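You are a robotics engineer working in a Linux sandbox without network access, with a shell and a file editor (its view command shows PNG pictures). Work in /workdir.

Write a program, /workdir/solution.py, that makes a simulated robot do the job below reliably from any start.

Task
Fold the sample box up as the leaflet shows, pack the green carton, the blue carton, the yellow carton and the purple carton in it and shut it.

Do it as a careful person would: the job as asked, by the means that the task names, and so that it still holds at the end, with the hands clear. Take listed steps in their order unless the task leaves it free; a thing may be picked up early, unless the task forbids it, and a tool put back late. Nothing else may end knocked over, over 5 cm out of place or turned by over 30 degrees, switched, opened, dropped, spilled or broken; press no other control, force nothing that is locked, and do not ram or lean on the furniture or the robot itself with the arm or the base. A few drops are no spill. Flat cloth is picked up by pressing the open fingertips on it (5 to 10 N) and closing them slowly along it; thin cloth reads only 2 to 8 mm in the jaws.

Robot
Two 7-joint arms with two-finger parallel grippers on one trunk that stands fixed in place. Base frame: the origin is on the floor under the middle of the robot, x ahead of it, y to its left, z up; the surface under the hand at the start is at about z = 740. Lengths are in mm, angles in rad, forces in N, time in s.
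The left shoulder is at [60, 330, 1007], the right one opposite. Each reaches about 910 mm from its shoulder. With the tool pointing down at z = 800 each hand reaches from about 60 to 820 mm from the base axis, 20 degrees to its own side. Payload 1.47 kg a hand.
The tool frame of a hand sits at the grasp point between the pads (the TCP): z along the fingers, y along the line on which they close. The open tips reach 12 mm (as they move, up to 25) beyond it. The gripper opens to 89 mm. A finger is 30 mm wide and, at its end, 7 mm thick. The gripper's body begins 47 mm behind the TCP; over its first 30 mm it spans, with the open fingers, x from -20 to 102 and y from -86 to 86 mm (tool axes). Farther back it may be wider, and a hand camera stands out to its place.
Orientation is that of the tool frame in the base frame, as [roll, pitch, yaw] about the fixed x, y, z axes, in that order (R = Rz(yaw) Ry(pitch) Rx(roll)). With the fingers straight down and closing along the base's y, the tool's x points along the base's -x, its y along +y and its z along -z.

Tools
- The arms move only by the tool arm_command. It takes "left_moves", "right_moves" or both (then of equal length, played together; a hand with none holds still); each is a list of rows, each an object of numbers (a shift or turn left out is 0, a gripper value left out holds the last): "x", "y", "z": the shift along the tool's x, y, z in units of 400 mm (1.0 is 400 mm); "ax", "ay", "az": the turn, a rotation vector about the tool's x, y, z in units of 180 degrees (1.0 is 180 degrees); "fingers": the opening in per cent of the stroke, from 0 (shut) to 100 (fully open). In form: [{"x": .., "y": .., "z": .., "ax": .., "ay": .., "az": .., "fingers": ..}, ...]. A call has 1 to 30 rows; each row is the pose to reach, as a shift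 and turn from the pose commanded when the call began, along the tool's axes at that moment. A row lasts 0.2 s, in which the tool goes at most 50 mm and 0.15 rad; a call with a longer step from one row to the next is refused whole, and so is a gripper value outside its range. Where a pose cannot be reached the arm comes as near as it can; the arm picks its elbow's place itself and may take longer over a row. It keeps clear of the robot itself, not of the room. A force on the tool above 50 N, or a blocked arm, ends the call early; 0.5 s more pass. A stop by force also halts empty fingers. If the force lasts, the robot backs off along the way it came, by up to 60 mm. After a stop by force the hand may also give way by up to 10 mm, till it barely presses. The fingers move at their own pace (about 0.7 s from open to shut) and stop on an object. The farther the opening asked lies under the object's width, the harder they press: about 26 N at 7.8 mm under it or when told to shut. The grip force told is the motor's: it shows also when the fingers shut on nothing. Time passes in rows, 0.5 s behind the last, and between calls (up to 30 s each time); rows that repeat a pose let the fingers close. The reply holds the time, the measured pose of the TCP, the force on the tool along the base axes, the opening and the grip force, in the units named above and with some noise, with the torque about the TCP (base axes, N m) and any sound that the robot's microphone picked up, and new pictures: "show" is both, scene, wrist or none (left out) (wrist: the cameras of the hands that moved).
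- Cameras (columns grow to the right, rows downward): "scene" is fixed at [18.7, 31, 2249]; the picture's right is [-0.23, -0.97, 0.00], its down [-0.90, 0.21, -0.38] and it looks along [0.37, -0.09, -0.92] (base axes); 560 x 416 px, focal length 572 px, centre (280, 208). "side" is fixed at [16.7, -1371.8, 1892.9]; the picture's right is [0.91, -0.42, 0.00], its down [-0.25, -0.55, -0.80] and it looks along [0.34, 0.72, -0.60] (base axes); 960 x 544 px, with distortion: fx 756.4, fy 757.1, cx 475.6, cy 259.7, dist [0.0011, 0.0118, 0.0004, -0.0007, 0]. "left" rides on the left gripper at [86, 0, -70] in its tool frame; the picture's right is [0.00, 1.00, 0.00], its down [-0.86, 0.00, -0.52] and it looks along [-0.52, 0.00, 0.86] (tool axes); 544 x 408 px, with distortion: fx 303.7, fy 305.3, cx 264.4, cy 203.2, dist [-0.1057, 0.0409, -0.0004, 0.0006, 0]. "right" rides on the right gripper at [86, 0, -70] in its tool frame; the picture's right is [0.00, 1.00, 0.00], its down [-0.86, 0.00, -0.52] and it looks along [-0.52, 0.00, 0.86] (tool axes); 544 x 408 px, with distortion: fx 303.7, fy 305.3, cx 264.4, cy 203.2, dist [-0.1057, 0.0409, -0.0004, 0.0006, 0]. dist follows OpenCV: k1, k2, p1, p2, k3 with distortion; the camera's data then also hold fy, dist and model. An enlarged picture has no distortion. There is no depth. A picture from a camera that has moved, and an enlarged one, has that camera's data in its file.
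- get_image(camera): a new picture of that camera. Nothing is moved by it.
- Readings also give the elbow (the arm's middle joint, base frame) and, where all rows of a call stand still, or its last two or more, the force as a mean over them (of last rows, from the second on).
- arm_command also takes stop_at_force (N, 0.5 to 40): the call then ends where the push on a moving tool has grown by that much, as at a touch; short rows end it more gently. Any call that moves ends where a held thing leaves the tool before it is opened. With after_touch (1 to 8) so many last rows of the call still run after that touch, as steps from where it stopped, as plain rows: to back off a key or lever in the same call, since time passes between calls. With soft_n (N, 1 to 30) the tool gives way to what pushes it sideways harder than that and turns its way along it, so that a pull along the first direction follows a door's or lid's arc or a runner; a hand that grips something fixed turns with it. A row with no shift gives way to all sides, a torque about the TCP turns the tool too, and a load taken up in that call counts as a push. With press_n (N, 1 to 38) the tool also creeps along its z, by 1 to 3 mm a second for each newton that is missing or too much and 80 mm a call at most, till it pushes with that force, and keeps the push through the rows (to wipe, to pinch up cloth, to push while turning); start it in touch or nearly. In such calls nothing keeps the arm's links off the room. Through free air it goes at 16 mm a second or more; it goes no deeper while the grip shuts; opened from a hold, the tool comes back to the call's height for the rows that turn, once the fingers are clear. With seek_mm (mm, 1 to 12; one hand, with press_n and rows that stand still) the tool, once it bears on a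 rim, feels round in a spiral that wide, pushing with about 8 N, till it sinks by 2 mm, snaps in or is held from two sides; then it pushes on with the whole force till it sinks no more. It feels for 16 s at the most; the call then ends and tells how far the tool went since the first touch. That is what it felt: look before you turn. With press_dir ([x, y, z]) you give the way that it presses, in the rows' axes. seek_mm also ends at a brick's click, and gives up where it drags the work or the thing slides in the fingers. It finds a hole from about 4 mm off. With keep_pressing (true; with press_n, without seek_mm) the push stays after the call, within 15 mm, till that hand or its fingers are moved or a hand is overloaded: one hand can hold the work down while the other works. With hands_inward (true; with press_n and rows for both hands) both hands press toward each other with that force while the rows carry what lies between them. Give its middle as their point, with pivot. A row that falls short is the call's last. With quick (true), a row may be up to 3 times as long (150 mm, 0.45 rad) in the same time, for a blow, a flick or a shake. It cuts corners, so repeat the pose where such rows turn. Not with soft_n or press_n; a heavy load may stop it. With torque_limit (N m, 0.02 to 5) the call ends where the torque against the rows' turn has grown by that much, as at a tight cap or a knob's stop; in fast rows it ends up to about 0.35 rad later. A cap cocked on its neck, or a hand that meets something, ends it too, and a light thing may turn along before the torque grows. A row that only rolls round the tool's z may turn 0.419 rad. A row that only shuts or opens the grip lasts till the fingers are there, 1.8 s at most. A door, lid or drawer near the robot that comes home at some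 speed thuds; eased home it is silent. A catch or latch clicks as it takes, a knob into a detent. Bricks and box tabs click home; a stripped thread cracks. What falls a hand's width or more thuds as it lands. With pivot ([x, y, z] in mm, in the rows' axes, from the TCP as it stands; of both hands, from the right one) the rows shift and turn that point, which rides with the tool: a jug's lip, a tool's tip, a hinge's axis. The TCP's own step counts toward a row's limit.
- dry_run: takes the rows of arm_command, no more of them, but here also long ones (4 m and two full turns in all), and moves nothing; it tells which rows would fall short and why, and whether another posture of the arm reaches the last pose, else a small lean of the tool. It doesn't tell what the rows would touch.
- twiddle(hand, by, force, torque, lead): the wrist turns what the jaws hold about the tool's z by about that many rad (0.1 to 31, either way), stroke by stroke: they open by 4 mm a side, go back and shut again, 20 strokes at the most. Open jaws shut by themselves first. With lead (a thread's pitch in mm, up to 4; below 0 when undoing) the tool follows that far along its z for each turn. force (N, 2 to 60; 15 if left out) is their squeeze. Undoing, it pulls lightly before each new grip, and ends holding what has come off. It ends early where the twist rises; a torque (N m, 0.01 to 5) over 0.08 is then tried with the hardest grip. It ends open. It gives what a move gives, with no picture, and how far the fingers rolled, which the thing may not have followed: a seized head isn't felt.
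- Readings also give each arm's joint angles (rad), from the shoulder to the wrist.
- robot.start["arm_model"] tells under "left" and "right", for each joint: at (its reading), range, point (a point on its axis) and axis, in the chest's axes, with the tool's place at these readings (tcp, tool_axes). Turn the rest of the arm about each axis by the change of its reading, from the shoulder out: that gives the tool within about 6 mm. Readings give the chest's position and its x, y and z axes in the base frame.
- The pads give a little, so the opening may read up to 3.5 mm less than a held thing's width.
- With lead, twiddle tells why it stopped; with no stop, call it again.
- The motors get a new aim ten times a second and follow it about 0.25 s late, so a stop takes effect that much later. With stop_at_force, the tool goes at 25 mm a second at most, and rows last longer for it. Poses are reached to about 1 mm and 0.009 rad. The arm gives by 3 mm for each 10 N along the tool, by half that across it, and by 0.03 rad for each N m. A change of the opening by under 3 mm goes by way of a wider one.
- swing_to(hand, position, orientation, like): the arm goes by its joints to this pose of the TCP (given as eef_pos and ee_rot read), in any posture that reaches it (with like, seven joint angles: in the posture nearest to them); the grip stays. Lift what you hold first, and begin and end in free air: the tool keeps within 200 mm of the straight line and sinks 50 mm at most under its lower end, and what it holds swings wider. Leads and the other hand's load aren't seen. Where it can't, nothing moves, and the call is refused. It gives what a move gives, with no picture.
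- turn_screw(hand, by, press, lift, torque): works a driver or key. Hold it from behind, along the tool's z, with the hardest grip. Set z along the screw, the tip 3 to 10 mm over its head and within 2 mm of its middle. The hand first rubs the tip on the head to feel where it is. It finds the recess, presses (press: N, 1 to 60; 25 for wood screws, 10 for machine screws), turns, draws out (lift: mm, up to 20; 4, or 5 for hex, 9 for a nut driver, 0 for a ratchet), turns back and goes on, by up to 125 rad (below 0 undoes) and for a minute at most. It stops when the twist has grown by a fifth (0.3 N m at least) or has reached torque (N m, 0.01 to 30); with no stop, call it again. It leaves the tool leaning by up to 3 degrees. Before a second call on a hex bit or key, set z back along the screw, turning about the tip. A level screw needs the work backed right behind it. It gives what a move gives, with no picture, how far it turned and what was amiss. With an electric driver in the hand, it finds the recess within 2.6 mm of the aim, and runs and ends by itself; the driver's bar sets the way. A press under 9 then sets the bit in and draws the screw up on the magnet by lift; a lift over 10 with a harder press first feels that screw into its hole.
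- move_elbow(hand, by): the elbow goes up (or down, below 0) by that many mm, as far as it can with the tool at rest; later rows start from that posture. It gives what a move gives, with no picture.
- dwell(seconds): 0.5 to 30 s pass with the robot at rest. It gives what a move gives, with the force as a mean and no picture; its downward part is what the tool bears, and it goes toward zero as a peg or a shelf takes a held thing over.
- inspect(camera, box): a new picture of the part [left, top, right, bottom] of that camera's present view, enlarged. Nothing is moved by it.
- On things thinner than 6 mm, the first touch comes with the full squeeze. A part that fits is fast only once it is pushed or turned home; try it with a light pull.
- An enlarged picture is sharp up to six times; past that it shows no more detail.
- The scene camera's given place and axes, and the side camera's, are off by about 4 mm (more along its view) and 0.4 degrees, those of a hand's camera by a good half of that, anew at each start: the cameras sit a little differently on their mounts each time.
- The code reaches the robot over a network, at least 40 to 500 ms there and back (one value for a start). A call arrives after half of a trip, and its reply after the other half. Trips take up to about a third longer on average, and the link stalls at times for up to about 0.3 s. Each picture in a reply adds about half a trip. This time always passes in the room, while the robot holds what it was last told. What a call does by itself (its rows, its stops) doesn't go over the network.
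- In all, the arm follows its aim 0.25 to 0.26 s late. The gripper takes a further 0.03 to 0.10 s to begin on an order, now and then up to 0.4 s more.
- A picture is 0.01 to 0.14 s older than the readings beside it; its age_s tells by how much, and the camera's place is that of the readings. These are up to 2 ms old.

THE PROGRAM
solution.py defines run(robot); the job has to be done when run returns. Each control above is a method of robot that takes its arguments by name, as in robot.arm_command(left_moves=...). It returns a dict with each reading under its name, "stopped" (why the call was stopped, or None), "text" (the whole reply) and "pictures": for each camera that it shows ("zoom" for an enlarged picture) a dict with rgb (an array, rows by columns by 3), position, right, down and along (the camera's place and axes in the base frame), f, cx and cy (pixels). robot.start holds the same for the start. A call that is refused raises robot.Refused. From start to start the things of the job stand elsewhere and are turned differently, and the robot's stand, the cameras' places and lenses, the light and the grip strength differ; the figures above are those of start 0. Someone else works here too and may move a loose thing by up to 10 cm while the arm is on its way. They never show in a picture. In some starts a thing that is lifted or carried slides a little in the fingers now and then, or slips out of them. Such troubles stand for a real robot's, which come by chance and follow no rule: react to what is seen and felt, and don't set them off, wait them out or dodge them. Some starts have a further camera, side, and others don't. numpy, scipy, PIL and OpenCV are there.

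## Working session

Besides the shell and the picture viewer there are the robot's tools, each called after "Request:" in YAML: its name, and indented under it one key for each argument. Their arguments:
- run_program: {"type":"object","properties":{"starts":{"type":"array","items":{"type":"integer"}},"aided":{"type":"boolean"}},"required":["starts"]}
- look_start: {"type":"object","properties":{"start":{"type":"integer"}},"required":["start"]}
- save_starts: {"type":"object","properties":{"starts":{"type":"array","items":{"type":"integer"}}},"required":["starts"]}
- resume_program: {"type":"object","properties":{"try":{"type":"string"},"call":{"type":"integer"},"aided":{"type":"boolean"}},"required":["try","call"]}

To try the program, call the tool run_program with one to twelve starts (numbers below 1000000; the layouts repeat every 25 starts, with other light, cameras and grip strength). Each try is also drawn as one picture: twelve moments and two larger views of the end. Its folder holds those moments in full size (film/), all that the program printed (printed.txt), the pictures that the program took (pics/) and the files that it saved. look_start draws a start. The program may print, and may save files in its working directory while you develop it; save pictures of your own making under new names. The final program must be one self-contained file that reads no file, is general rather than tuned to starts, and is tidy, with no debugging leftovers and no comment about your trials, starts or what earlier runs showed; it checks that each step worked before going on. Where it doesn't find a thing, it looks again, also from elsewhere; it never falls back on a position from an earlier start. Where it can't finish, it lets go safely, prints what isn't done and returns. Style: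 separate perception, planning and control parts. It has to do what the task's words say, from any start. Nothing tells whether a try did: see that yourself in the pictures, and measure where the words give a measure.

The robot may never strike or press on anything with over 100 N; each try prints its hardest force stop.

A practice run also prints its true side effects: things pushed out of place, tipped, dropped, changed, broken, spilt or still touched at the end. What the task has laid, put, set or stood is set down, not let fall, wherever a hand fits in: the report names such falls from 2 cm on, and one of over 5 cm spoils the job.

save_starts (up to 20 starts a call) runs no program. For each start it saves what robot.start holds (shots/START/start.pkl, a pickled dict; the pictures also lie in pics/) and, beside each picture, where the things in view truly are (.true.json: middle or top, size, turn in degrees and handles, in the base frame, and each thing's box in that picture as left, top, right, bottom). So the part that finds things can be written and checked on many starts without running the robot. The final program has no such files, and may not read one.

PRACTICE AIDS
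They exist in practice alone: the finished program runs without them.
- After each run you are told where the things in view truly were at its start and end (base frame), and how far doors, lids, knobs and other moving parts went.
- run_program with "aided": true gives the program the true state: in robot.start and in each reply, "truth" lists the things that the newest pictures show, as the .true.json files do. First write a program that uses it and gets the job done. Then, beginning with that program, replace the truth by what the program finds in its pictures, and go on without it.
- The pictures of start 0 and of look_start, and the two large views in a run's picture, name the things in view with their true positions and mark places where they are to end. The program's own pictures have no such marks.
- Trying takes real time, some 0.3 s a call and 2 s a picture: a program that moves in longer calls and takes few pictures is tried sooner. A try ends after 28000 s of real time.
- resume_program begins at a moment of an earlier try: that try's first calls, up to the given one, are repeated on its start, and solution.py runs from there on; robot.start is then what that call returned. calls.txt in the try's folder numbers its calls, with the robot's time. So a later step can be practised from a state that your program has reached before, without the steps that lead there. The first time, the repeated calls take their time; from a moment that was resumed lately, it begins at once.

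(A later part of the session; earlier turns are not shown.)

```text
truly, at the start (base frame, mm): sample box middle [452.0, 17.0, 742.0], turned -110.0 degrees; green carton middle [473.0, 304.0, 750.0], turned -178.0 degrees; sample box inside top [454.0, 17.0, 743.0], turned -110.0 degrees; blue carton middle [612.0, 239.0, 750.0], turned -61.0 degrees; yellow carton middle [585.0, -167.0, 753.0], turned -137.0 degrees; purple carton middle [642.0, -291.0, 750.0], turned -169.0 degrees; sample box left front ear middle [423.0, 160.0, 742.0], turned to 0.0 degrees (shut 90.0, open 0.0); sample box left side middle [495.0, 134.0, 742.0], turned to -0.0 degrees (shut 90.0, open 0.0); sample box front wall middle [380.0, 44.0, 742.0], turned to 0.0 degrees (shut 90.0, open 0.0); sample box wall top middle [361.0, 51.0, 742.0], turned to 0.0 degrees (shut 90.0, open 0.0); sample box inner wall middle [341.0, 58.0, 742.0], turned to 0.0 degrees (shut 90.0, open 0.0); sample box left back ear middle [566.0, 107.0, 742.0], turned to 0.0 degrees (shut 90.0, open 0.0); sample box right back ear middle [481.0, -125.0, 742.0], turned to 0.0 degrees (shut 90.0, open 0.0); sample box right side middle [409.0, -99.0, 742.0], turned to -0.0 degrees (shut 90.0, open 0.0); sample box back wall middle [524.0, -9.0, 742.0], turned to -0.0 degrees (shut 90.0, open 0.0); sample box right lid wing middle [554.0, -142.0, 741.0], turned to -0.1 degrees (shut 90.0, open 0.0)
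truly, at the end (base frame, mm): sample box middle [394.0, -22.0, 741.0], turned -93.0 degrees; green carton middle [424.0, 24.0, 753.0], turned 176.0 degrees; sample box inside top [396.0, -22.0, 743.0], turned -93.0 degrees; blue carton middle [375.0, 26.0, 753.0], turned 177.0 degrees; yellow carton middle [420.0, -71.0, 753.0], turned 177.0 degrees; purple carton middle [373.0, -68.0, 753.0], turned 177.0 degrees; black plug middle [464.0, -482.0, 746.0], turned 177.0 degrees; green plug middle [427.0, -482.0, 746.0], turned 177.0 degrees; blue plug middle [501.0, -494.0, 746.0], turned 177.0 degrees; yellow plug middle [538.0, -506.0, 746.0], turned 177.0 degrees; red plug middle [390.0, -506.0, 746.0], turned 177.0 degrees; sample box right back ear middle [444.0, -112.0, 759.0], turned to 91.2 degrees (shut 90.0, open 0.0); sample box right side middle [388.0, -128.0, 759.0], turned to 90.4 degrees (shut 90.0, open 0.0); white plug middle [353.0, -494.0, 746.0], turned 177.0 degrees; sample box right lid wing middle [393.0, -122.0, 763.0], turned to 101.6 degrees (shut 90.0, open 0.0); sample box left side middle [400.0, 84.0, 759.0], turned to 90.1 degrees (shut 90.0, open 0.0)
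truly, parts that move: sample box left front ear turns from 90 (shut) to 0 (open) degrees: 0 at the start, -77 to 172 on the way, 89.4 at the end; sample box left side turns from 90 (shut) to 0 (open) degrees: -0 at the start, -0 to 159.8 on the way, 90.1 at the end; sample box front wall turns from 90 (shut) to 0 (open) degrees: 0 at the start, 0 to 92 on the way, 89.1 at the end; sample box wall top turns from 90 (shut) to 0 (open) degrees: 0 at the start, -0.3 to 98.5 on the way, 92.5 at the end; sample box inner wall turns from 90 (shut) to 0 (open) degrees: 0 at the start, -1 to 110.6 on the way, 86.4 at the end; sample box left back ear turns from 90 (shut) to 0 (open) degrees: 0 at the start, -77 to 170.2 on the way, 90.7 at the end; sample box right back ear turns from 90 (shut) to 0 (open) degrees: 0 at the start, -74.6 to 172 on the way, 91.2 at the end; sample box right side turns from 90 (shut) to 0 (open) degrees: -0 at the start, -0 to 159.1 on the way, 90.4 at the end
The box is folded, packed and shut.

start 504: the program ran to its end; ended at 774 s after 362 calls; force stops 0; side effects: none; picture: runs/085_start504/film.png
truly, at the start (base frame, mm): sample box middle [509.0, 84.0, 742.0], turned 106.0 degrees; green carton middle [356.0, 209.0, 750.0], turned -44.0 degrees; sample box inside top [507.0, 83.0, 743.0], turned 106.0 degrees; blue carton middle [564.0, 355.0, 750.0], turned 145.0 degrees; yellow carton middle [319.0, -161.0, 750.0], turned -156.0 degrees; purple carton middle [354.0, -285.0, 750.0], turned 162.0 degrees; sample box right back ear middle [401.0, 181.0, 742.0], turned to 0.0 degrees (shut 90.0, open 0.0); sample box right side middle [474.0, 203.0, 742.0], turned to -0.0 degrees (shut 90.0, open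 0.0); sample box right lid wing middle [332.0, 151.0, 742.0], turned to 0.0 degrees (shut 90.0, open 0.0); sample box right front ear middle [548.0, 224.0, 742.0], turned to -0.0 degrees (shut 90.0, open 0.0); sample box left lid wing middle [397.0, -69.0, 742.0], turned to 0.0 degrees (shut 90.0, open 0.0); sample box back wall middle [435.0, 62.0, 742.0], turned to -0.0 degrees (shut 90.0, open 0.0); sample box left back ear middle [471.0, -57.0, 742.0], turned to 0.0 degrees (shut 90.0, open 0.0); sample box lid middle [367.0, 42.0, 742.0], turned to 0.0 degrees (shut 90.0, open 0.0); sample box lid flap middle [302.0, 22.0, 742.0], turned to -0.0 degrees (shut 90.0, open 0.0); sample box front wall middle [583.0, 105.0, 742.0], turned to -0.0 degrees (shut 90.0, open 0.0)
truly, at the end (base frame, mm): sample box middle [361.0, -21.0, 741.0], turned -91.0 degrees; green carton middle [389.0, 29.0, 753.0], turned 179.0 degrees; sample box inside top [363.0, -21.0, 743.0], turned -91.0 degrees; blue carton middle [343.0, 29.0, 753.0], turned -1.0 degrees; yellow carton middle [388.0, -68.0, 753.0], turned 179.0 degrees; purple carton middle [344.0, -66.0, 753.0], turned 179.0 degrees; blue plug middle [451.0, -494.0, 746.0], turned 177.0 degrees; black plug middle [414.0, -482.0, 746.0], turned 177.0 degrees; yellow plug middle [488.0, -506.0, 746.0], turned 177.0 degrees; green plug middle [377.0, -482.0, 746.0], turned 177.0 degrees; sample box right back ear middle [415.0, -108.0, 758.0], turned to 91.0 degrees (shut 90.0, open 0.0); sample box right side middle [360.0, -128.0, 759.0], turned to 90.9 degrees (shut 90.0, open 0.0); sample box right lid wing middle [365.0, -121.0, 763.0], turned to 101.6 degrees (shut 90.0, open 0.0); red plug middle [340.0, -506.0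, 746.0], turned 177.0 degrees; white plug middle [303.0, -494.0, 746.0], turned 177.0 degrees; sample box left back ear middle [418.0, 64.0, 759.0], turned to 89.2 degrees (shut 90.0, open 0.0)
truly, parts that move: sample box right back ear turns from 90 (shut) to 0 (open) degrees: 0 at the start, -78.9 to 172 on the way, 91 at the end; sample box right side turns from 90 (shut) to 0 (open) degrees: -0 at the start, -0.1 to 160.8 on the way, 90.9 at the end; sample box right lid wing turns from 90 (shut) to 0 (open) degrees: 0 at the start, 0 to 172 on the way, 101.6 at the end; sample box right front ear turns from 90 (shut) to 0 (open) degrees: -0 at the start, -78.9 to 169.8 on the way, 89.4 at the end; sample box left lid wing turns from 90 (shut) to 0 (open) degrees: 0 at the start, 0 to 166.2 on the way, 97.4 at the end; sample box back wall turns from 90 (shut) to 0 (open) degrees: -0 at the start, -0 to 90.8 on the way, 86.4 at the end; sample box left back ear turns from 90 (shut) to 0 (open) degrees: 0 at the start, -75.6 to 172 on the way, 89.2 at the end; sample box lid turns from 90 (shut) to 0 (open) degrees: 0 at the start, -0.2 to 94.5 on the way, 94.5 at the end
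The box is folded, packed and shut.

start 505: the program ran to its end; ended at 761 s after 344 calls; force stops 0; side effects: none; picture: runs/085_start505/film.png
truly, at the start (base frame, mm): sample box middle [640.0, 69.0, 742.0], turned 125.0 degrees; green carton middle [774.0, 256.0, 750.0], turned -131.0 degrees; sample box inside top [639.0, 68.0, 743.0], turned 125.0 degrees; blue carton middle [490.0, 219.0, 750.0], turned -8.0 degrees; yellow carton middle [615.0, -331.0, 750.0], turned 86.0 degrees; purple carton middle [719.0, -234.0, 750.0], turned 11.0 degrees; sample box right back ear middle [507.0, 128.0, 742.0], turned to 0.0 degrees (shut 90.0, open 0.0); sample box right lid wing middle [451.0, 78.0, 742.0], turned to 0.0 degrees (shut 90.0, open 0.0); sample box right side middle [569.0, 171.0, 742.0], turned to -0.0 degrees (shut 90.0, open 0.0); red plug middle [490.0, -506.0, 746.0], turned 177.0 degrees; sample box lid middle [518.0, -15.0, 742.0], turned to 0.0 degrees (shut 90.0, open 0.0); sample box back wall middle [577.0, 25.0, 742.0], turned to -0.0 degrees (shut 90.0, open 0.0); sample box right front ear middle [633.0, 215.0, 742.0], turned to -0.0 degrees (shut 90.0, open 0.0); white plug middle [453.0, -494.0, 746.0], turned 177.0 degrees; sample box lid flap middle [463.0, -54.0, 742.0], turned to -0.0 degrees (shut 90.0, open 0.0); green plug middle [527.0, -482.0, 746.0], turned 177.0 degrees
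truly, at the end (base frame, mm): sample box middle [478.0, -19.0, 741.0], turned -92.0 degrees; green carton middle [509.0, 29.0, 753.0], turned 178.0 degrees; sample box inside top [480.0, -19.0, 743.0], turned -92.0 degrees; blue carton middle [462.0, 29.0, 753.0], turned -2.0 degrees; yellow carton middle [504.0, -68.0, 753.0], turned -1.0 degrees; purple carton middle [458.0, -67.0, 753.0], turned -1.0 degrees; green plug middle [527.0, -482.0, 746.0], turned 177.0 degrees; white plug middle [453.0, -494.0, 746.0], turned 177.0 degrees; black plug middle [564.0, -482.0, 746.0], turned 177.0 degrees; red plug middle [490.0, -506.0, 746.0], turned 177.0 degrees; sample box right side middle [475.0, -125.0, 759.0], turned to 90.2 degrees (shut 90.0, open 0.0); sample box right lid wing middle [480.0, -118.0, 764.0], turned to 101.3 degrees (shut 90.0, open 0.0); blue plug middle [601.0, -494.0, 746.0], turned 177.0 degrees; sample box right back ear middle [531.0, -107.0, 759.0], turned to 90.1 degrees (shut 90.0, open 0.0); sample box right front ear middle [420.0, -102.0, 759.0], turned to 89.4 degrees (shut 90.0, open 0.0); sample box left side middle [481.0, 88.0, 759.0], turned to 90.2 degrees (shut 90.0, open 0.0)
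truly, parts that move: sample box right back ear turns from 90 (shut) to 0 (open) degrees: 0 at the start, -74.1 to 169.7 on the way, 90.1 at the end; sample box right lid wing turns from 90 (shut) to 0 (open) degrees: 0 at the start, 0 to 171.6 on the way, 101.3 at the end; sample box right side turns from 90 (shut) to 0 (open) degrees: -0 at the start, -0.1 to 158.9 on the way, 90.2 at the end; sample box lid turns from 90 (shut) to 0 (open) degrees: 0 at the start, -0.1 to 94.1 on the way, 94.1 at the end; sample box back wall turns from 90 (shut) to 0 (open) degrees: -0 at the start, -0 to 90.7 on the way, 86.4 at the end; sample box right front ear turns from 90 (shut) to 0 (open) degrees: -0 at the start, -74.1 to 171 on the way, 89.4 at the end; sample box lid flap turns from 90 (shut) to 0 (open) degrees: -0 at the start, -10.3 to 117.7 on the way, 84.9 at the end; sample box left lid wing turns from 90 (shut) to 0 (open) degrees: 0 at the start, 0 to 167.5 on the way, 98.6 at the end
The box is folded, packed and shut.

start 506: the program ran to its end; ended at 720 s after 345 calls; force stops 0; side effects: none; picture: runs/085_start506/film.png
truly, at the start (base frame, mm): sample box middle [509.0, 2.0, 742.0], turned 87.0 degrees; green carton middle [382.0, 224.0, 750.0], turned 72.0 degrees; sample box inside top [508.0, 2.0, 743.0], turned 87.0 degrees; blue carton middle [493.0, 257.0, 750.0], turned -120.0 degrees; yellow carton middle [569.0, -295.0, 750.0], turned 54.0 degrees; purple carton middle [478.0, -194.0, 750.0], turned -120.0 degrees; sample box right back ear middle [440.0, 130.0, 742.0], turned to 0.0 degrees (shut 90.0, open 0.0); sample box right lid wing middle [365.0, 125.0, 742.0], turned to 0.0 degrees (shut 90.0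, open 0.0); sample box right side middle [516.0, 126.0, 742.0], turned to -0.0 degrees (shut 90.0, open 0.0); sample box back wall middle [433.0, 7.0, 742.0], turned to -0.0 degrees (shut 90.0, open 0.0); sample box right front ear middle [593.0, 122.0, 742.0], turned to -0.0 degrees (shut 90.0, open 0.0); sample box lid middle [361.0, 10.0, 742.0], turned to 0.0 degrees (shut 90.0, open 0.0); sample box left back ear middle [427.0, -117.0, 742.0], turned to 0.0 degrees (shut 90.0, open 0.0); sample box lid flap middle [294.0, 14.0, 742.0], turned to -0.0 degrees (shut 90.0, open 0.0); sample box left side middle [503.0, -122.0, 742.0], turned to -0.0 degrees (shut 90.0, open 0.0); sample box left lid wing middle [353.0, -104.0, 742.0], turned to 0.0 degrees (shut 90.0, open 0.0)
truly, at the end (base frame, mm): sample box middle [402.0, -17.0, 741.0], turned -92.0 degrees; green carton middle [431.0, 30.0, 753.0], turned -3.0 degrees; sample box inside top [404.0, -17.0, 743.0], turned -92.0 degrees; blue carton middle [384.0, 32.0, 753.0], turned 178.0 degrees; yellow carton middle [430.0, -65.0, 753.0], turned -3.0 degrees; purple carton middle [383.0, -63.0, 753.0], turned 178.0 degrees; black plug middle [464.0, -482.0, 746.0], turned 177.0 degrees; green plug middle [427.0, -482.0, 746.0], turned 177.0 degrees; blue plug middle [501.0, -494.0, 746.0], turned 177.0 degrees; yellow plug middle [538.0, -506.0, 746.0], turned 177.0 degrees; red plug middle [390.0, -506.0, 746.0], turned 177.0 degrees; sample box right side middle [397.0, -123.0, 759.0], turned to 90.9 degrees (shut 90.0, open 0.0); sample box right lid wing middle [403.0, -117.0, 764.0], turned to 101.5 degrees (shut 90.0, open 0.0); white plug middle [353.0, -494.0, 746.0], turned 177.0 degrees; sample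 box right back ear middle [454.0, -105.0, 758.0], turned to 90.0 degrees (shut 90.0, open 0.0); sample box left side middle [407.0, 89.0, 759.0], turned to 90.3 degrees (shut 90.0, open 0.0)
truly, parts that move: sample box right back ear turns from 90 (shut) to 0 (open) degrees: 0 at the start, -76.7 to 169.9 on the way, 90 at the end; sample box right lid wing turns from 90 (shut) to 0 (open) degrees: 0 at the start, 0 to 172 on the way, 101.5 at the end; sample box right side turns from 90 (shut) to 0 (open) degrees: -0 at the start, -0 to 159.8 on the way, 90.9 at the end; sample box back wall turns from 90 (shut) to 0 (open) degrees: -0 at the start, -0 to 90.7 on the way, 86.4 at the end; sample box right front ear turns from 90 (shut) to 0 (open) degrees: -0 at the start, -76.8 to 171.6 on the way, 89.4 at the end; sample box lid turns from 90 (shut) to 0 (open) degrees: 0 at the start, -0.1 to 94 on the way, 94 at the end; sample box left back ear turns from 90 (shut) to 0 (open) degrees: 0 at the start, -76.4 to 170.9 on the way, 89.2 at the end; sample box lid flap turns from 90 (shut) to 0 (open) degrees: -0 at the start, -10.9 to 116.3 on the way, 85 at the end
The box is folded, packed and shut.

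start 507: the program ran to its end; ended at 902 s after 389 calls; force stops 0; side effects: none; picture: runs/085_start507/film.png
truly, at the start (base frame, mm): sample box middle [591.0, 56.0, 742.0], turned 109.0 degrees; green carton middle [636.0, 253.0, 750.0], turned -13.0 degrees; sample box inside top [590.0, 56.0, 743.0], turned 109.0 degrees; blue carton middle [477.0, 309.0, 750.0], turned 62.0 degrees; yellow carton middle [491.0, -197.0, 750.0], turned 11.0 degrees; purple carton middle [729.0, -212.0, 750.0], turned -141.0 degrees; sample box right back ear middle [480.0, 149.0, 742.0], turned to 0.0 degrees (shut 90.0, open 0.0); sample box right side middle [552.0, 174.0, 742.0], turned to -0.0 degrees (shut 90.0, open 0.0); sample box right lid wing middle [412.0, 117.0, 742.0], turned to 0.0 degrees (shut 90.0, open 0.0); sample box right front ear middle [625.0, 198.0, 742.0], turned to -0.0 degrees (shut 90.0, open 0.0); sample box left lid wing middle [486.0, -100.0, 742.0], turned to 0.0 degrees (shut 90.0, open 0.0); sample box left back ear middle [559.0, -85.0, 742.0], turned to 0.0 degrees (shut 90.0, open 0.0); sample box back wall middle [519.0, 32.0, 742.0], turned to -0.0 degrees (shut 90.0, open 0.0); sample box lid flap middle [387.0, -13.0, 742.0], turned to -0.0 degrees (shut 90.0, open 0.0); sample box lid middle [451.0, 9.0, 742.0], turned to 0.0 degrees (shut 90.0, open 0.0); sample box front wall middle [664.0, 81.0, 742.0], turned to -0.0 degrees (shut 90.0, open 0.0)
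truly, at the end (base frame, mm): sample box middle [479.0, -20.0, 741.0], turned -93.0 degrees; green carton middle [509.0, 25.0, 753.0], turned 177.0 degrees; sample box inside top [480.0, -20.0, 743.0], turned -93.0 degrees; blue carton middle [462.0, 28.0, 753.0], turned -3.0 degrees; yellow carton middle [504.0, -70.0, 753.0], turned -3.0 degrees; purple carton middle [458.0, -68.0, 753.0], turned 177.0 degrees; green plug middle [527.0, -482.0, 746.0], turned 177.0 degrees; white plug middle [453.0, -494.0, 746.0], turned 177.0 degrees; black plug middle [564.0, -482.0, 746.0], turned 177.0 degrees; red plug middle [490.0, -506.0, 746.0], turned 177.0 degrees; sample box right side middle [473.0, -126.0, 759.0], turned to 90.4 degrees (shut 90.0, open 0.0); sample box right lid wing middle [479.0, -120.0, 763.0], turned to 100.9 degrees (shut 90.0, open 0.0); blue plug middle [601.0, -494.0, 746.0], turned 177.0 degrees; sample box right back ear middle [529.0, -109.0, 759.0], turned to 92.3 degrees (shut 90.0, open 0.0); sample box right front ear middle [418.0, -102.0, 759.0], turned to 89.4 degrees (shut 90.0, open 0.0); yellow plug middle [638.0, -506.0, 746.0], turned 177.0 degrees
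truly, parts that move: sample box right back ear turns from 90 (shut) to 0 (open) degrees: 0 at the start, -74.9 to 171.9 on the way, 92.3 at the end; sample box right side turns from 90 (shut) to 0 (open) degrees: -0 at the start, -0.1 to 159.2 on the way, 90.4 at the end; sample box right lid wing turns from 90 (shut) to 0 (open) degrees: 0 at the start, 0 to 170.7 on the way, 100.9 at the end; sample box right front ear turns from 90 (shut) to 0 (open) degrees: -0 at the start, -74.9 to 171.7 on the way, 89.4 at the end; sample box left lid wing turns from 90 (shut) to 0 (open) degrees: 0 at the start, 0 to 170.1 on the way, 100.6 at the end; sample box left back ear turns from 90 (shut) to 0 (open) degrees: 0 at the start, -76 to 169.7 on the way, 93.4 at the end; sample box back wall turns from 90 (shut) to 0 (open) degrees: -0 at the start, -0 to 90.8 on the way, 86.5 at the end; sample box lid flap turns from 90 (shut) to 0 (open) degrees: -0 at the start, -8.9 to 109.4 on the way, 84.2 at the end
The box is folded, packed and shut.

start 508: the program ran to its end; ended at 697 s after 335 calls; force stops 0; side effects: none; picture: runs/085_start508/film.png
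truly, at the start (base frame, mm): sample box middle [444.0, 73.0, 741.0], turned -71.0 degrees; green carton middle [402.0, 367.0, 750.0], turned 86.0 degrees; sample box inside top [445.0, 74.0, 743.0], turned -71.0 degrees; blue carton middle [546.0, 334.0, 750.0], turned -12.0 degrees; yellow carton middle [351.0, -163.0, 750.0], turned 176.0 degrees; purple carton middle [544.0, -170.0, 750.0], turned 76.0 degrees; sample box left side middle [403.0, 191.0, 741.0], turned to 0.0 degrees (shut 90.0, open 0.0); sample box left back ear middle [475.0, 215.0, 741.0], turned to 0.0 degrees (shut 90.0, open 0.0); sample box right front ear middle [412.0, -69.0, 741.0], turned to 0.0 degrees (shut 90.0, open 0.0); sample box left front ear middle [330.0, 165.0, 741.0], turned to 0.0 degrees (shut 90.0, open 0.0); sample box right side middle [485.0, -44.0, 741.0], turned to 0.0 degrees (shut 90.0, open 0.0); sample box wall top middle [352.0, 41.0, 741.0], turned to -0.0 degrees (shut 90.0, open 0.0); sample box front wall middle [371.0, 48.0, 741.0], turned to -0.0 degrees (shut 90.0, open 0.0); sample box inner wall middle [332.0, 35.0, 741.0], turned to 0.0 degrees (shut 90.0, open 0.0); sample box left lid wing middle [548.0, 231.0, 741.0], turned to 0.0 degrees (shut 90.0, open 0.0); sample box back wall middle [516.0, 99.0, 741.0], turned to -0.0 degrees (shut 90.0, open 0.0)
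truly, at the end (base frame, mm): sample box middle [402.0, -18.0, 741.0], turned -92.0 degrees; green carton middle [430.0, 28.0, 753.0], turned -3.0 degrees; sample box inside top [404.0, -18.0, 743.0], turned -92.0 degrees; blue carton middle [385.0, 30.0, 753.0], turned -2.0 degrees; yellow carton middle [428.0, -68.0, 753.0], turned 178.0 degrees; purple carton middle [381.0, -66.0, 753.0], turned -2.0 degrees; black plug middle [464.0, -432.0, 746.0], turned 177.0 degrees; blue plug middle [501.0, -444.0, 746.0], turned 177.0 degrees; green plug middle [427.0, -432.0, 746.0], turned 177.0 degrees; yellow plug middle [538.0, -456.0, 746.0], turned 177.0 degrees; red plug middle [390.0, -456.0, 746.0], turned 177.0 degrees; white plug middle [353.0, -444.0, 746.0], turned 177.0 degrees; sample box right side middle [398.0, -125.0, 759.0], turned to 90.1 degrees (shut 90.0, open 0.0); sample box right lid wing middle [404.0, -118.0, 763.0], turned to 101.6 degrees (shut 90.0, open 0.0); sample box right back ear middle [455.0, -107.0, 759.0], turned to 90.2 degrees (shut 90.0, open 0.0); sample box left side middle [407.0, 88.0, 759.0], turned to 90.1 degrees (shut 90.0, open 0.0)
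truly, parts that move: sample box left side turns from 90 (shut) to 0 (open) degrees: 0 at the start, 0 to 159.5 on the way, 90.1 at the end; sample box left back ear turns from 90 (shut) to 0 (open) degrees: 0 at the start, -76 to 170.3 on the way, 89.2 at the end; sample box right front ear turns from 90 (shut) to 0 (open) degrees: 0 at the start, -75.9 to 170.4 on the way, 89.4 at the end; sample box left front ear turns from 90 (shut) to 0 (open) degrees: 0 at the start, -76 to 171.2 on the way, 89.4 at the end; sample box right side turns from 90 (shut) to 0 (open) degrees: 0 at the start, 0 to 159.5 on the way, 90.1 at the end; sample box wall top turns from 90 (shut) to 0 (open) degrees: -0 at the start, -0 to 98.4 on the way, 87.7 at the end; sample box front wall turns from 90 (shut) to 0 (open) degrees: -0 at the start, -0 to 91.9 on the way, 89.1 at the end; sample box inner wall turns from 90 (shut) to 0 (open) degrees: 0 at the start, -0.1 to 110.8 on the way, 91.2 at the end
The box is folded, packed and shut.

start 509: the program ran to its end; ended at 737 s after 336 calls; force stops 0; side effects: none; picture: runs/085_start509/film.png
truly, at the start (base frame, mm): sample box middle [533.0, -64.0, 742.0], turned -6.0 degrees; green carton middle [462.0, 305.0, 750.0], turned -125.0 degrees; sample box inside top [533.0, -63.0, 743.0], turned -6.0 degrees; blue carton middle [299.0, 86.0, 750.0], turned 61.0 degrees; yellow carton middle [401.0, -208.0, 750.0], turned 83.0 degrees; purple carton middle [510.0, -222.0, 750.0], turned -107.0 degrees; sample box left front ear middle [401.0, -127.0, 742.0], turned to -0.0 degrees (shut 90.0, open 0.0); sample box inner wall middle [519.0, -181.0, 742.0], turned to 0.0 degrees (shut 90.0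, open 0.0); sample box wall top middle [522.0, -161.0, 742.0], turned to 0.0 degrees (shut 90.0, open 0.0); sample box front wall middle [524.0, -140.0, 742.0], turned to -0.0 degrees (shut 90.0, open 0.0); sample box left lid wing middle [436.0, 98.0, 742.0], turned to 0.0 degrees (shut 90.0, open 0.0); sample box left side middle [409.0, -50.0, 742.0], turned to -0.0 degrees (shut 90.0, open 0.0); sample box lid flap middle [557.0, 150.0, 742.0], turned to -0.0 degrees (shut 90.0, open 0.0); sample box left back ear middle [418.0, 25.0, 742.0], turned to 0.0 degrees (shut 90.0, open 0.0); sample box lid middle [549.0, 83.0, 742.0], turned to 0.0 degrees (shut 90.0, open 0.0); sample box back wall middle [541.0, 12.0, 742.0], turned to -0.0 degrees (shut 90.0, open 0.0)
truly, at the end (base frame, mm): sample box middle [362.0, -15.0, 741.0], turned -93.0 degrees; green carton middle [391.0, 28.0, 753.0], turned 177.0 degrees; sample box inside top [364.0, -15.0, 743.0], turned -93.0 degrees; blue carton middle [345.0, 32.0, 753.0], turned -3.0 degrees; yellow carton middle [385.0, -65.0, 753.0], turned -3.0 degrees; purple carton middle [336.0, -63.0, 753.0], turned 177.0 degrees; blue plug middle [451.0, -494.0, 746.0], turned 177.0 degrees; black plug middle [414.0, -482.0, 746.0], turned 177.0 degrees; yellow plug middle [488.0, -506.0, 746.0], turned 177.0 degrees; green plug middle [377.0, -482.0, 746.0], turned 177.0 degrees; sample box right back ear middle [413.0, -105.0, 759.0], turned to 90.4 degrees (shut 90.0, open 0.0); red plug middle [340.0, -506.0, 746.0], turned 177.0 degrees; sample box right lid wing middle [361.0, -115.0, 763.0], turned to 100.1 degrees (shut 90.0, open 0.0); sample box right side middle [356.0, -122.0, 759.0], turned to 90.0 degrees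 (shut 90.0, open 0.0); white plug middle [303.0, -494.0, 746.0], turned 177.0 degrees; sample box left side middle [369.0, 91.0, 759.0], turned to 90.0 degrees (shut 90.0, open 0.0)
truly, parts that move: sample box left front ear turns from 90 (shut) to 0 (open) degrees: -0 at the start, -78.3 to 169.6 on the way, 89.4 at the end; sample box inner wall turns from 90 (shut) to 0 (open) degrees: 0 at the start, -0.1 to 111 on the way, 86.1 at the end; sample box wall top turns from 90 (shut) to 0 (open) degrees: 0 at the start, 0 to 98.4 on the way, 92.8 at the end; sample box front wall turns from 90 (shut) to 0 (open) degrees: -0 at the start, -0 to 91.9 on the way, 89.1 at the end; sample box left lid wing turns from 90 (shut) to 0 (open) degrees: 0 at the start, 0 to 172 on the way, 101.7 at the end; sample box left side turns from 90 (shut) to 0 (open) degrees: -0 at the start, -0.1 to 160.2 on the way, 90 at the end; sample box lid flap turns from 90 (shut) to 0 (open) degrees: -0 at the start, -11.5 to 114.3 on the way, 84.5 at the end; sample box left back ear turns from 90 (shut) to 0 (open) degrees: 0 at the start, -78.3 to 170.4 on the way, 90.7 at the end
The box is folded, packed and shut.

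start 510: the program ran to its end; ended at 808 s after 385 calls; force stops 1, the hardest at 50 N; side effects: none; picture: runs/085_start510/film.png
truly, at the start (base frame, mm): sample box middle [545.0, -47.0, 742.0], turned -74.0 degrees; green carton middle [560.0, 207.0, 750.0], turned 161.0 degrees; sample box inside top [546.0, -46.0, 743.0], turned -74.0 degrees; blue carton middle [579.0, 323.0, 750.0], turned 61.0 degrees; yellow carton middle [533.0, -317.0, 750.0], turned -98.0 degrees; purple carton middle [627.0, -213.0, 750.0], turned 114.0 degrees; sample box right front ear middle [506.0, -187.0, 742.0], turned to -0.0 degrees (shut 90.0, open 0.0); sample box inner wall middle [432.0, -80.0, 742.0], turned to 0.0 degrees (shut 90.0, open 0.0); sample box wall top middle [451.0, -74.0, 742.0], turned to 0.0 degrees (shut 90.0, open 0.0); sample box front wall middle [471.0, -68.0, 742.0], turned to -0.0 degrees (shut 90.0, open 0.0); sample box right side middle [580.0, -166.0, 742.0], turned to -0.0 degrees (shut 90.0, open 0.0); sample box left front ear middle [436.0, 50.0, 742.0], turned to -0.0 degrees (shut 90.0, open 0.0); sample box right back ear middle [653.0, -144.0, 742.0], turned to 0.0 degrees (shut 90.0, open 0.0); sample box back wall middle [618.0, -25.0, 742.0], turned to -0.0 degrees (shut 90.0, open 0.0); sample box left side middle [510.0, 72.0, 742.0], turned to -0.0 degrees (shut 90.0, open 0.0); sample box right lid wing middle [722.0, -114.0, 742.0], turned to 0.0 degrees (shut 90.0, open 0.0)
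truly, at the end (base frame, mm): sample box middle [434.0, -21.0, 741.0], turned -93.0 degrees; green carton middle [463.0, 20.0, 753.0], turned -3.0 degrees; sample box inside top [435.0, -21.0, 743.0], turned -93.0 degrees; blue carton middle [418.0, 27.0, 753.0], turned -3.0 degrees; yellow carton middle [458.0, -68.0, 753.0], turned 177.0 degrees; purple carton middle [408.0, -67.0, 753.0], turned -3.0 degrees; green plug middle [477.0, -482.0, 746.0], turned 177.0 degrees; black plug middle [514.0, -482.0, 746.0], turned 177.0 degrees; blue plug middle [551.0, -494.0, 746.0], turned 177.0 degrees; red plug middle [440.0, -506.0, 746.0], turned 177.0 degrees; white plug middle [403.0, -494.0, 746.0], turned 177.0 degrees; sample box right side middle [428.0, -127.0, 759.0], turned to 90.4 degrees (shut 90.0, open 0.0); sample box right lid wing middle [433.0, -121.0, 763.0], turned to 101.6 degrees (shut 90.0, open 0.0); yellow plug middle [588.0, -506.0, 746.0], turned 177.0 degrees; sample box right back ear middle [484.0, -110.0, 759.0], turned to 91.0 degrees (shut 90.0, open 0.0); sample box left side middle [439.0, 85.0, 759.0], turned to 89.9 degrees (shut 90.0, open 0.0)
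truly, parts that move: sample box right front ear turns from 90 (shut) to 0 (open) degrees: -0 at the start, -73.8 to 171.1 on the way, 89.4 at the end; sample box inner wall turns from 90 (shut) to 0 (open) degrees: 0 at the start, -0.2 to 113.6 on the way, 93.7 at the end; sample box wall top turns from 90 (shut) to 0 (open) degrees: 0 at the start, 0 to 98.4 on the way, 85.1 at the end; sample box front wall turns from 90 (shut) to 0 (open) degrees: -0 at the start, -0 to 91.9 on the way, 89.1 at the end; sample box right side turns from 90 (shut) to 0 (open) degrees: -0 at the start, -0 to 158.9 on the way, 90.4 at the end; sample box left front ear turns from 90 (shut) to 0 (open) degrees: -0 at the start, -75.2 to 170.2 on the way, 89.4 at the end; sample box right back ear turns from 90 (shut) to 0 (open) degrees: 0 at the start, -73.8 to 172 on the way, 91 at the end; sample box back wall turns from 90 (shut) to 0 (open) degrees: -0 at the start, -0 to 91.1 on the way, 86.5 at the end
The box is folded, packed and shut.

start 511: the program ran to its end; ended at 648 s after 302 calls; force stops 0; side effects: none; picture: runs/085_start511/film.png
truly, at the start (base frame, mm): sample box middle [469.0, 33.0, 741.0], turned -87.0 degrees; green carton middle [609.0, 268.0, 750.0], turned 91.0 degrees; sample box inside top [471.0, 33.0, 743.0], turned -87.0 degrees; blue carton middle [502.0, 303.0, 750.0], turned -3.0 degrees; yellow carton middle [682.0, -225.0, 750.0], turned -24.0 degrees; purple carton middle [582.0, -298.0, 750.0], turned -108.0 degrees; sample box right side middle [475.0, -91.0, 741.0], turned to 0.0 degrees (shut 90.0, open 0.0); sample box right front ear middle [398.0, -94.0, 741.0], turned to 0.0 degrees (shut 90.0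, open 0.0); sample box right back ear middle [551.0, -87.0, 741.0], turned to 0.0 degrees (shut 90.0, open 0.0); sample box left back ear middle [539.0, 160.0, 741.0], turned to 0.0 degrees (shut 90.0, open 0.0); sample box left lid wing middle [614.0, 154.0, 741.0], turned to 0.0 degrees (shut 90.0, open 0.0); sample box left side middle [463.0, 157.0, 741.0], turned to 0.0 degrees (shut 90.0, open 0.0); sample box front wall middle [392.0, 29.0, 741.0], turned to -0.0 degrees (shut 90.0, open 0.0); sample box wall top middle [372.0, 28.0, 741.0], turned to -0.0 degrees (shut 90.0, open 0.0); sample box inner wall middle [351.0, 27.0, 741.0], turned to 0.0 degrees (shut 90.0, open 0.0); sample box right lid wing middle [625.0, -75.0, 741.0], turned to 0.0 degrees (shut 90.0, open 0.0)
truly, at the end (base frame, mm): sample box middle [396.0, -20.0, 741.0], turned -93.0 degrees; green carton middle [425.0, 25.0, 753.0], turned -3.0 degrees; sample box inside top [398.0, -20.0, 743.0], turned -93.0 degrees; blue carton middle [380.0, 28.0, 753.0], turned -4.0 degrees; yellow carton middle [420.0, -70.0, 753.0], turned 177.0 degrees; purple carton middle [374.0, -68.0, 753.0], turned 177.0 degrees; black plug middle [464.0, -482.0, 746.0], turned 177.0 degrees; green plug middle [427.0, -482.0, 746.0], turned 177.0 degrees; blue plug middle [501.0, -494.0, 746.0], turned 177.0 degrees; yellow plug middle [538.0, -506.0, 746.0], turned 177.0 degrees; red plug middle [390.0, -506.0, 746.0], turned 177.0 degrees; sample box right back ear middle [446.0, -109.0, 759.0], turned to 92.4 degrees (shut 90.0, open 0.0); sample box right lid wing middle [395.0, -120.0, 764.0], turned to 100.3 degrees (shut 90.0, open 0.0); sample box right side middle [390.0, -126.0, 759.0], turned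 to 90.1 degrees (shut 90.0, open 0.0); white plug middle [353.0, -494.0, 746.0], turned 177.0 degrees; sample box left side middle [402.0, 86.0, 759.0], turned to 90.1 degrees (shut 90.0, open 0.0)
truly, parts that move: sample box right side turns from 90 (shut) to 0 (open) degrees: 0 at the start, 0 to 159.7 on the way, 90.1 at the end; sample box right front ear turns from 90 (shut) to 0 (open) degrees: 0 at the start, -76.6 to 171.5 on the way, 89.4 at the end; sample box right back ear turns from 90 (shut) to 0 (open) degrees: 0 at the start, -76.6 to 170.8 on the way, 92.4 at the end; sample box left back ear turns from 90 (shut) to 0 (open) degrees: 0 at the start, -77.1 to 170 on the way, 89.2 at the end; sample box left lid wing turns from 90 (shut) to 0 (open) degrees: 0 at the start, 0 to 169.3 on the way, 99.8 at the end; sample box left side turns from 90 (shut) to 0 (open) degrees: 0 at the start, 0 to 159.9 on the way, 90.1 at the end; sample box front wall turns from 90 (shut) to 0 (open) degrees: -0 at the start, -0 to 91.9 on the way, 89.1 at the end; sample box wall top turns from 90 (shut) to 0 (open) degrees: -0 at the start, -0 to 98.4 on the way, 88.1 at the end
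The box is folded, packed and shut.
```

View /workdir/runs/085_start510/film.png

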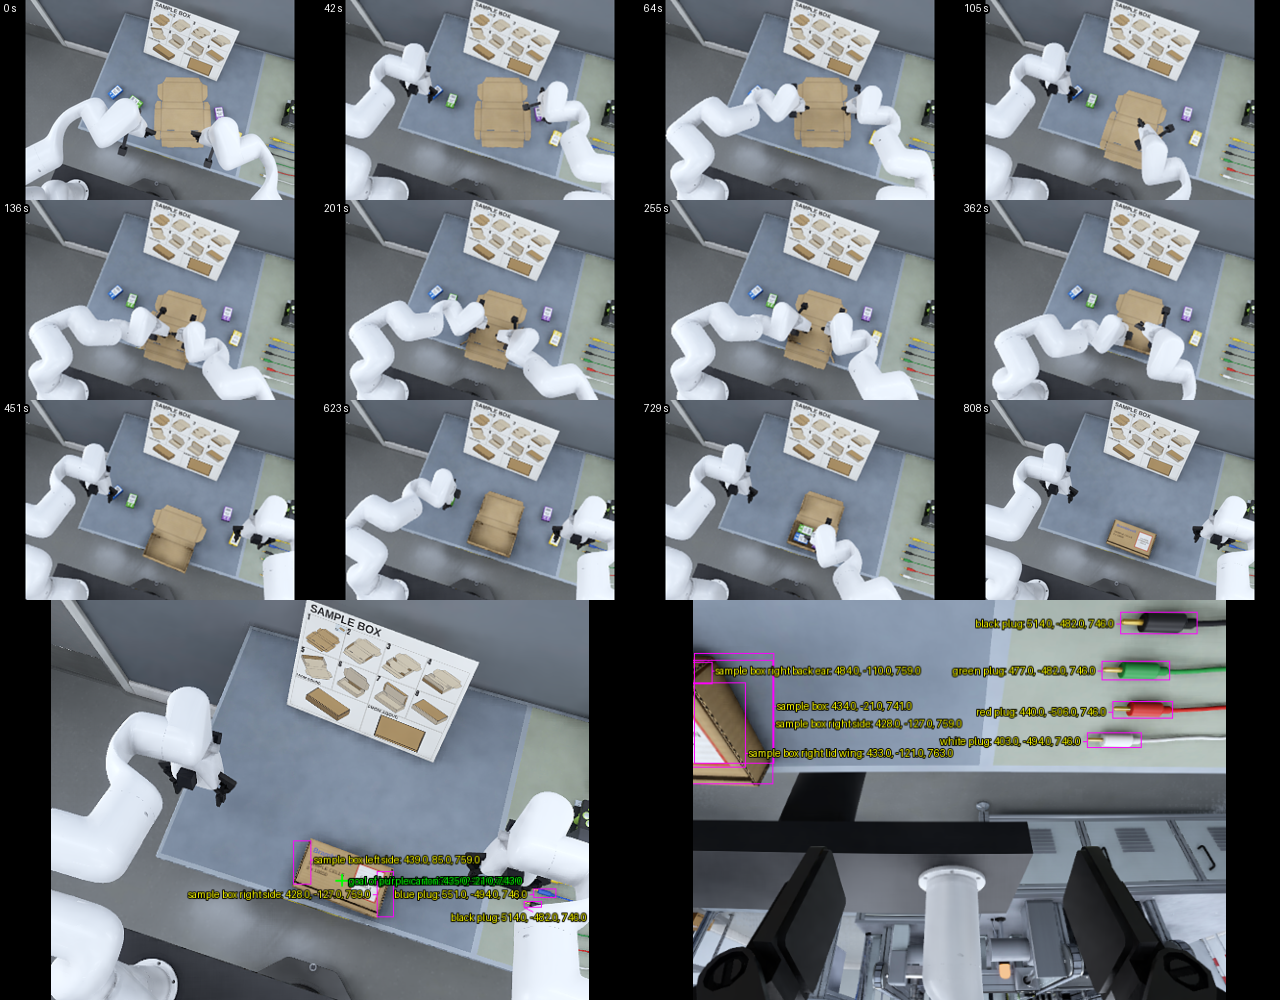

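```bash
cd /workdir; ls runs/085_start510 runs/085_start510/film; for d in runs/085_*; do echo $d; cat $d/printed.txt; done; grep -n -i -E "stop|force" runs/085_start510/calls.txt | head -40
```

```text
runs/085_start510:
calls.txt
film
film.png
pics
printed.txt
solution.py

runs/085_start510/film:
00_0s.png
01_42s.png
02_64s.png
03_105s.png
04_136s.png
05_201s.png
06_255s.png
07_362s.png
08_451s.png
09_623s.png
10_729s.png
11_808s.png
runs/085_start500
The box is folded, packed and shut.
runs/085_start501
The box is folded, packed and shut.
runs/085_start502
The box is folded, packed and shut.
runs/085_start503
The box is folded, packed and shut.
runs/085_start504
The box is folded, packed and shut.
runs/085_start505
The box is folded, packed and shut.
runs/085_start506
The box is folded, packed and shut.
runs/085_start507
The box is folded, packed and shut.
runs/085_start508
The box is folded, packed and shut.
runs/085_start509
The box is folded, packed and shut.
runs/085_start510
The box is folded, packed and shut.
runs/085_start511
The box is folded, packed and shut.
```

```bash
cd /workdir; head -5 runs/085_start510/calls.txt; awk '{print NF}' runs/085_start510/calls.txt | sort | uniq -c; ls runs/085_start510/pics | tail -8
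python3 - <<'E'
import glob,os
from PIL import Image, ImageDraw
ims=[]
for d in sorted(glob.glob('runs/085_*')):
    p=sorted(glob.glob(d+'/pics/*.png'))
    p=[q for q in p if 'left' in q or 'right' in q][-1]
    im=Image.open(p).convert('RGB').resize((408,306)); ImageDraw.Draw(im).text((4,4),d[-3:]+' '+os.path.basename(p),fill=(255,0,0)); ims.append(im)
M=Image.new('RGB',(408*4,306*3))
for i,im in enumerate(ims): M.paste(im,((i%4)*408,(i//4)*306))
M.save('/tmp/end085.png')
E
```

```text
1 3.5 s swing_to
2 7.0 s swing_to
3 9.0 s arm_command
4 9.1 s get_image
5 9.3 s get_image
    385 4
394_right.json
394_right.png
400_right.json
400_right.png
404_left.json
404_left.png
432_right.json
432_right.png
```

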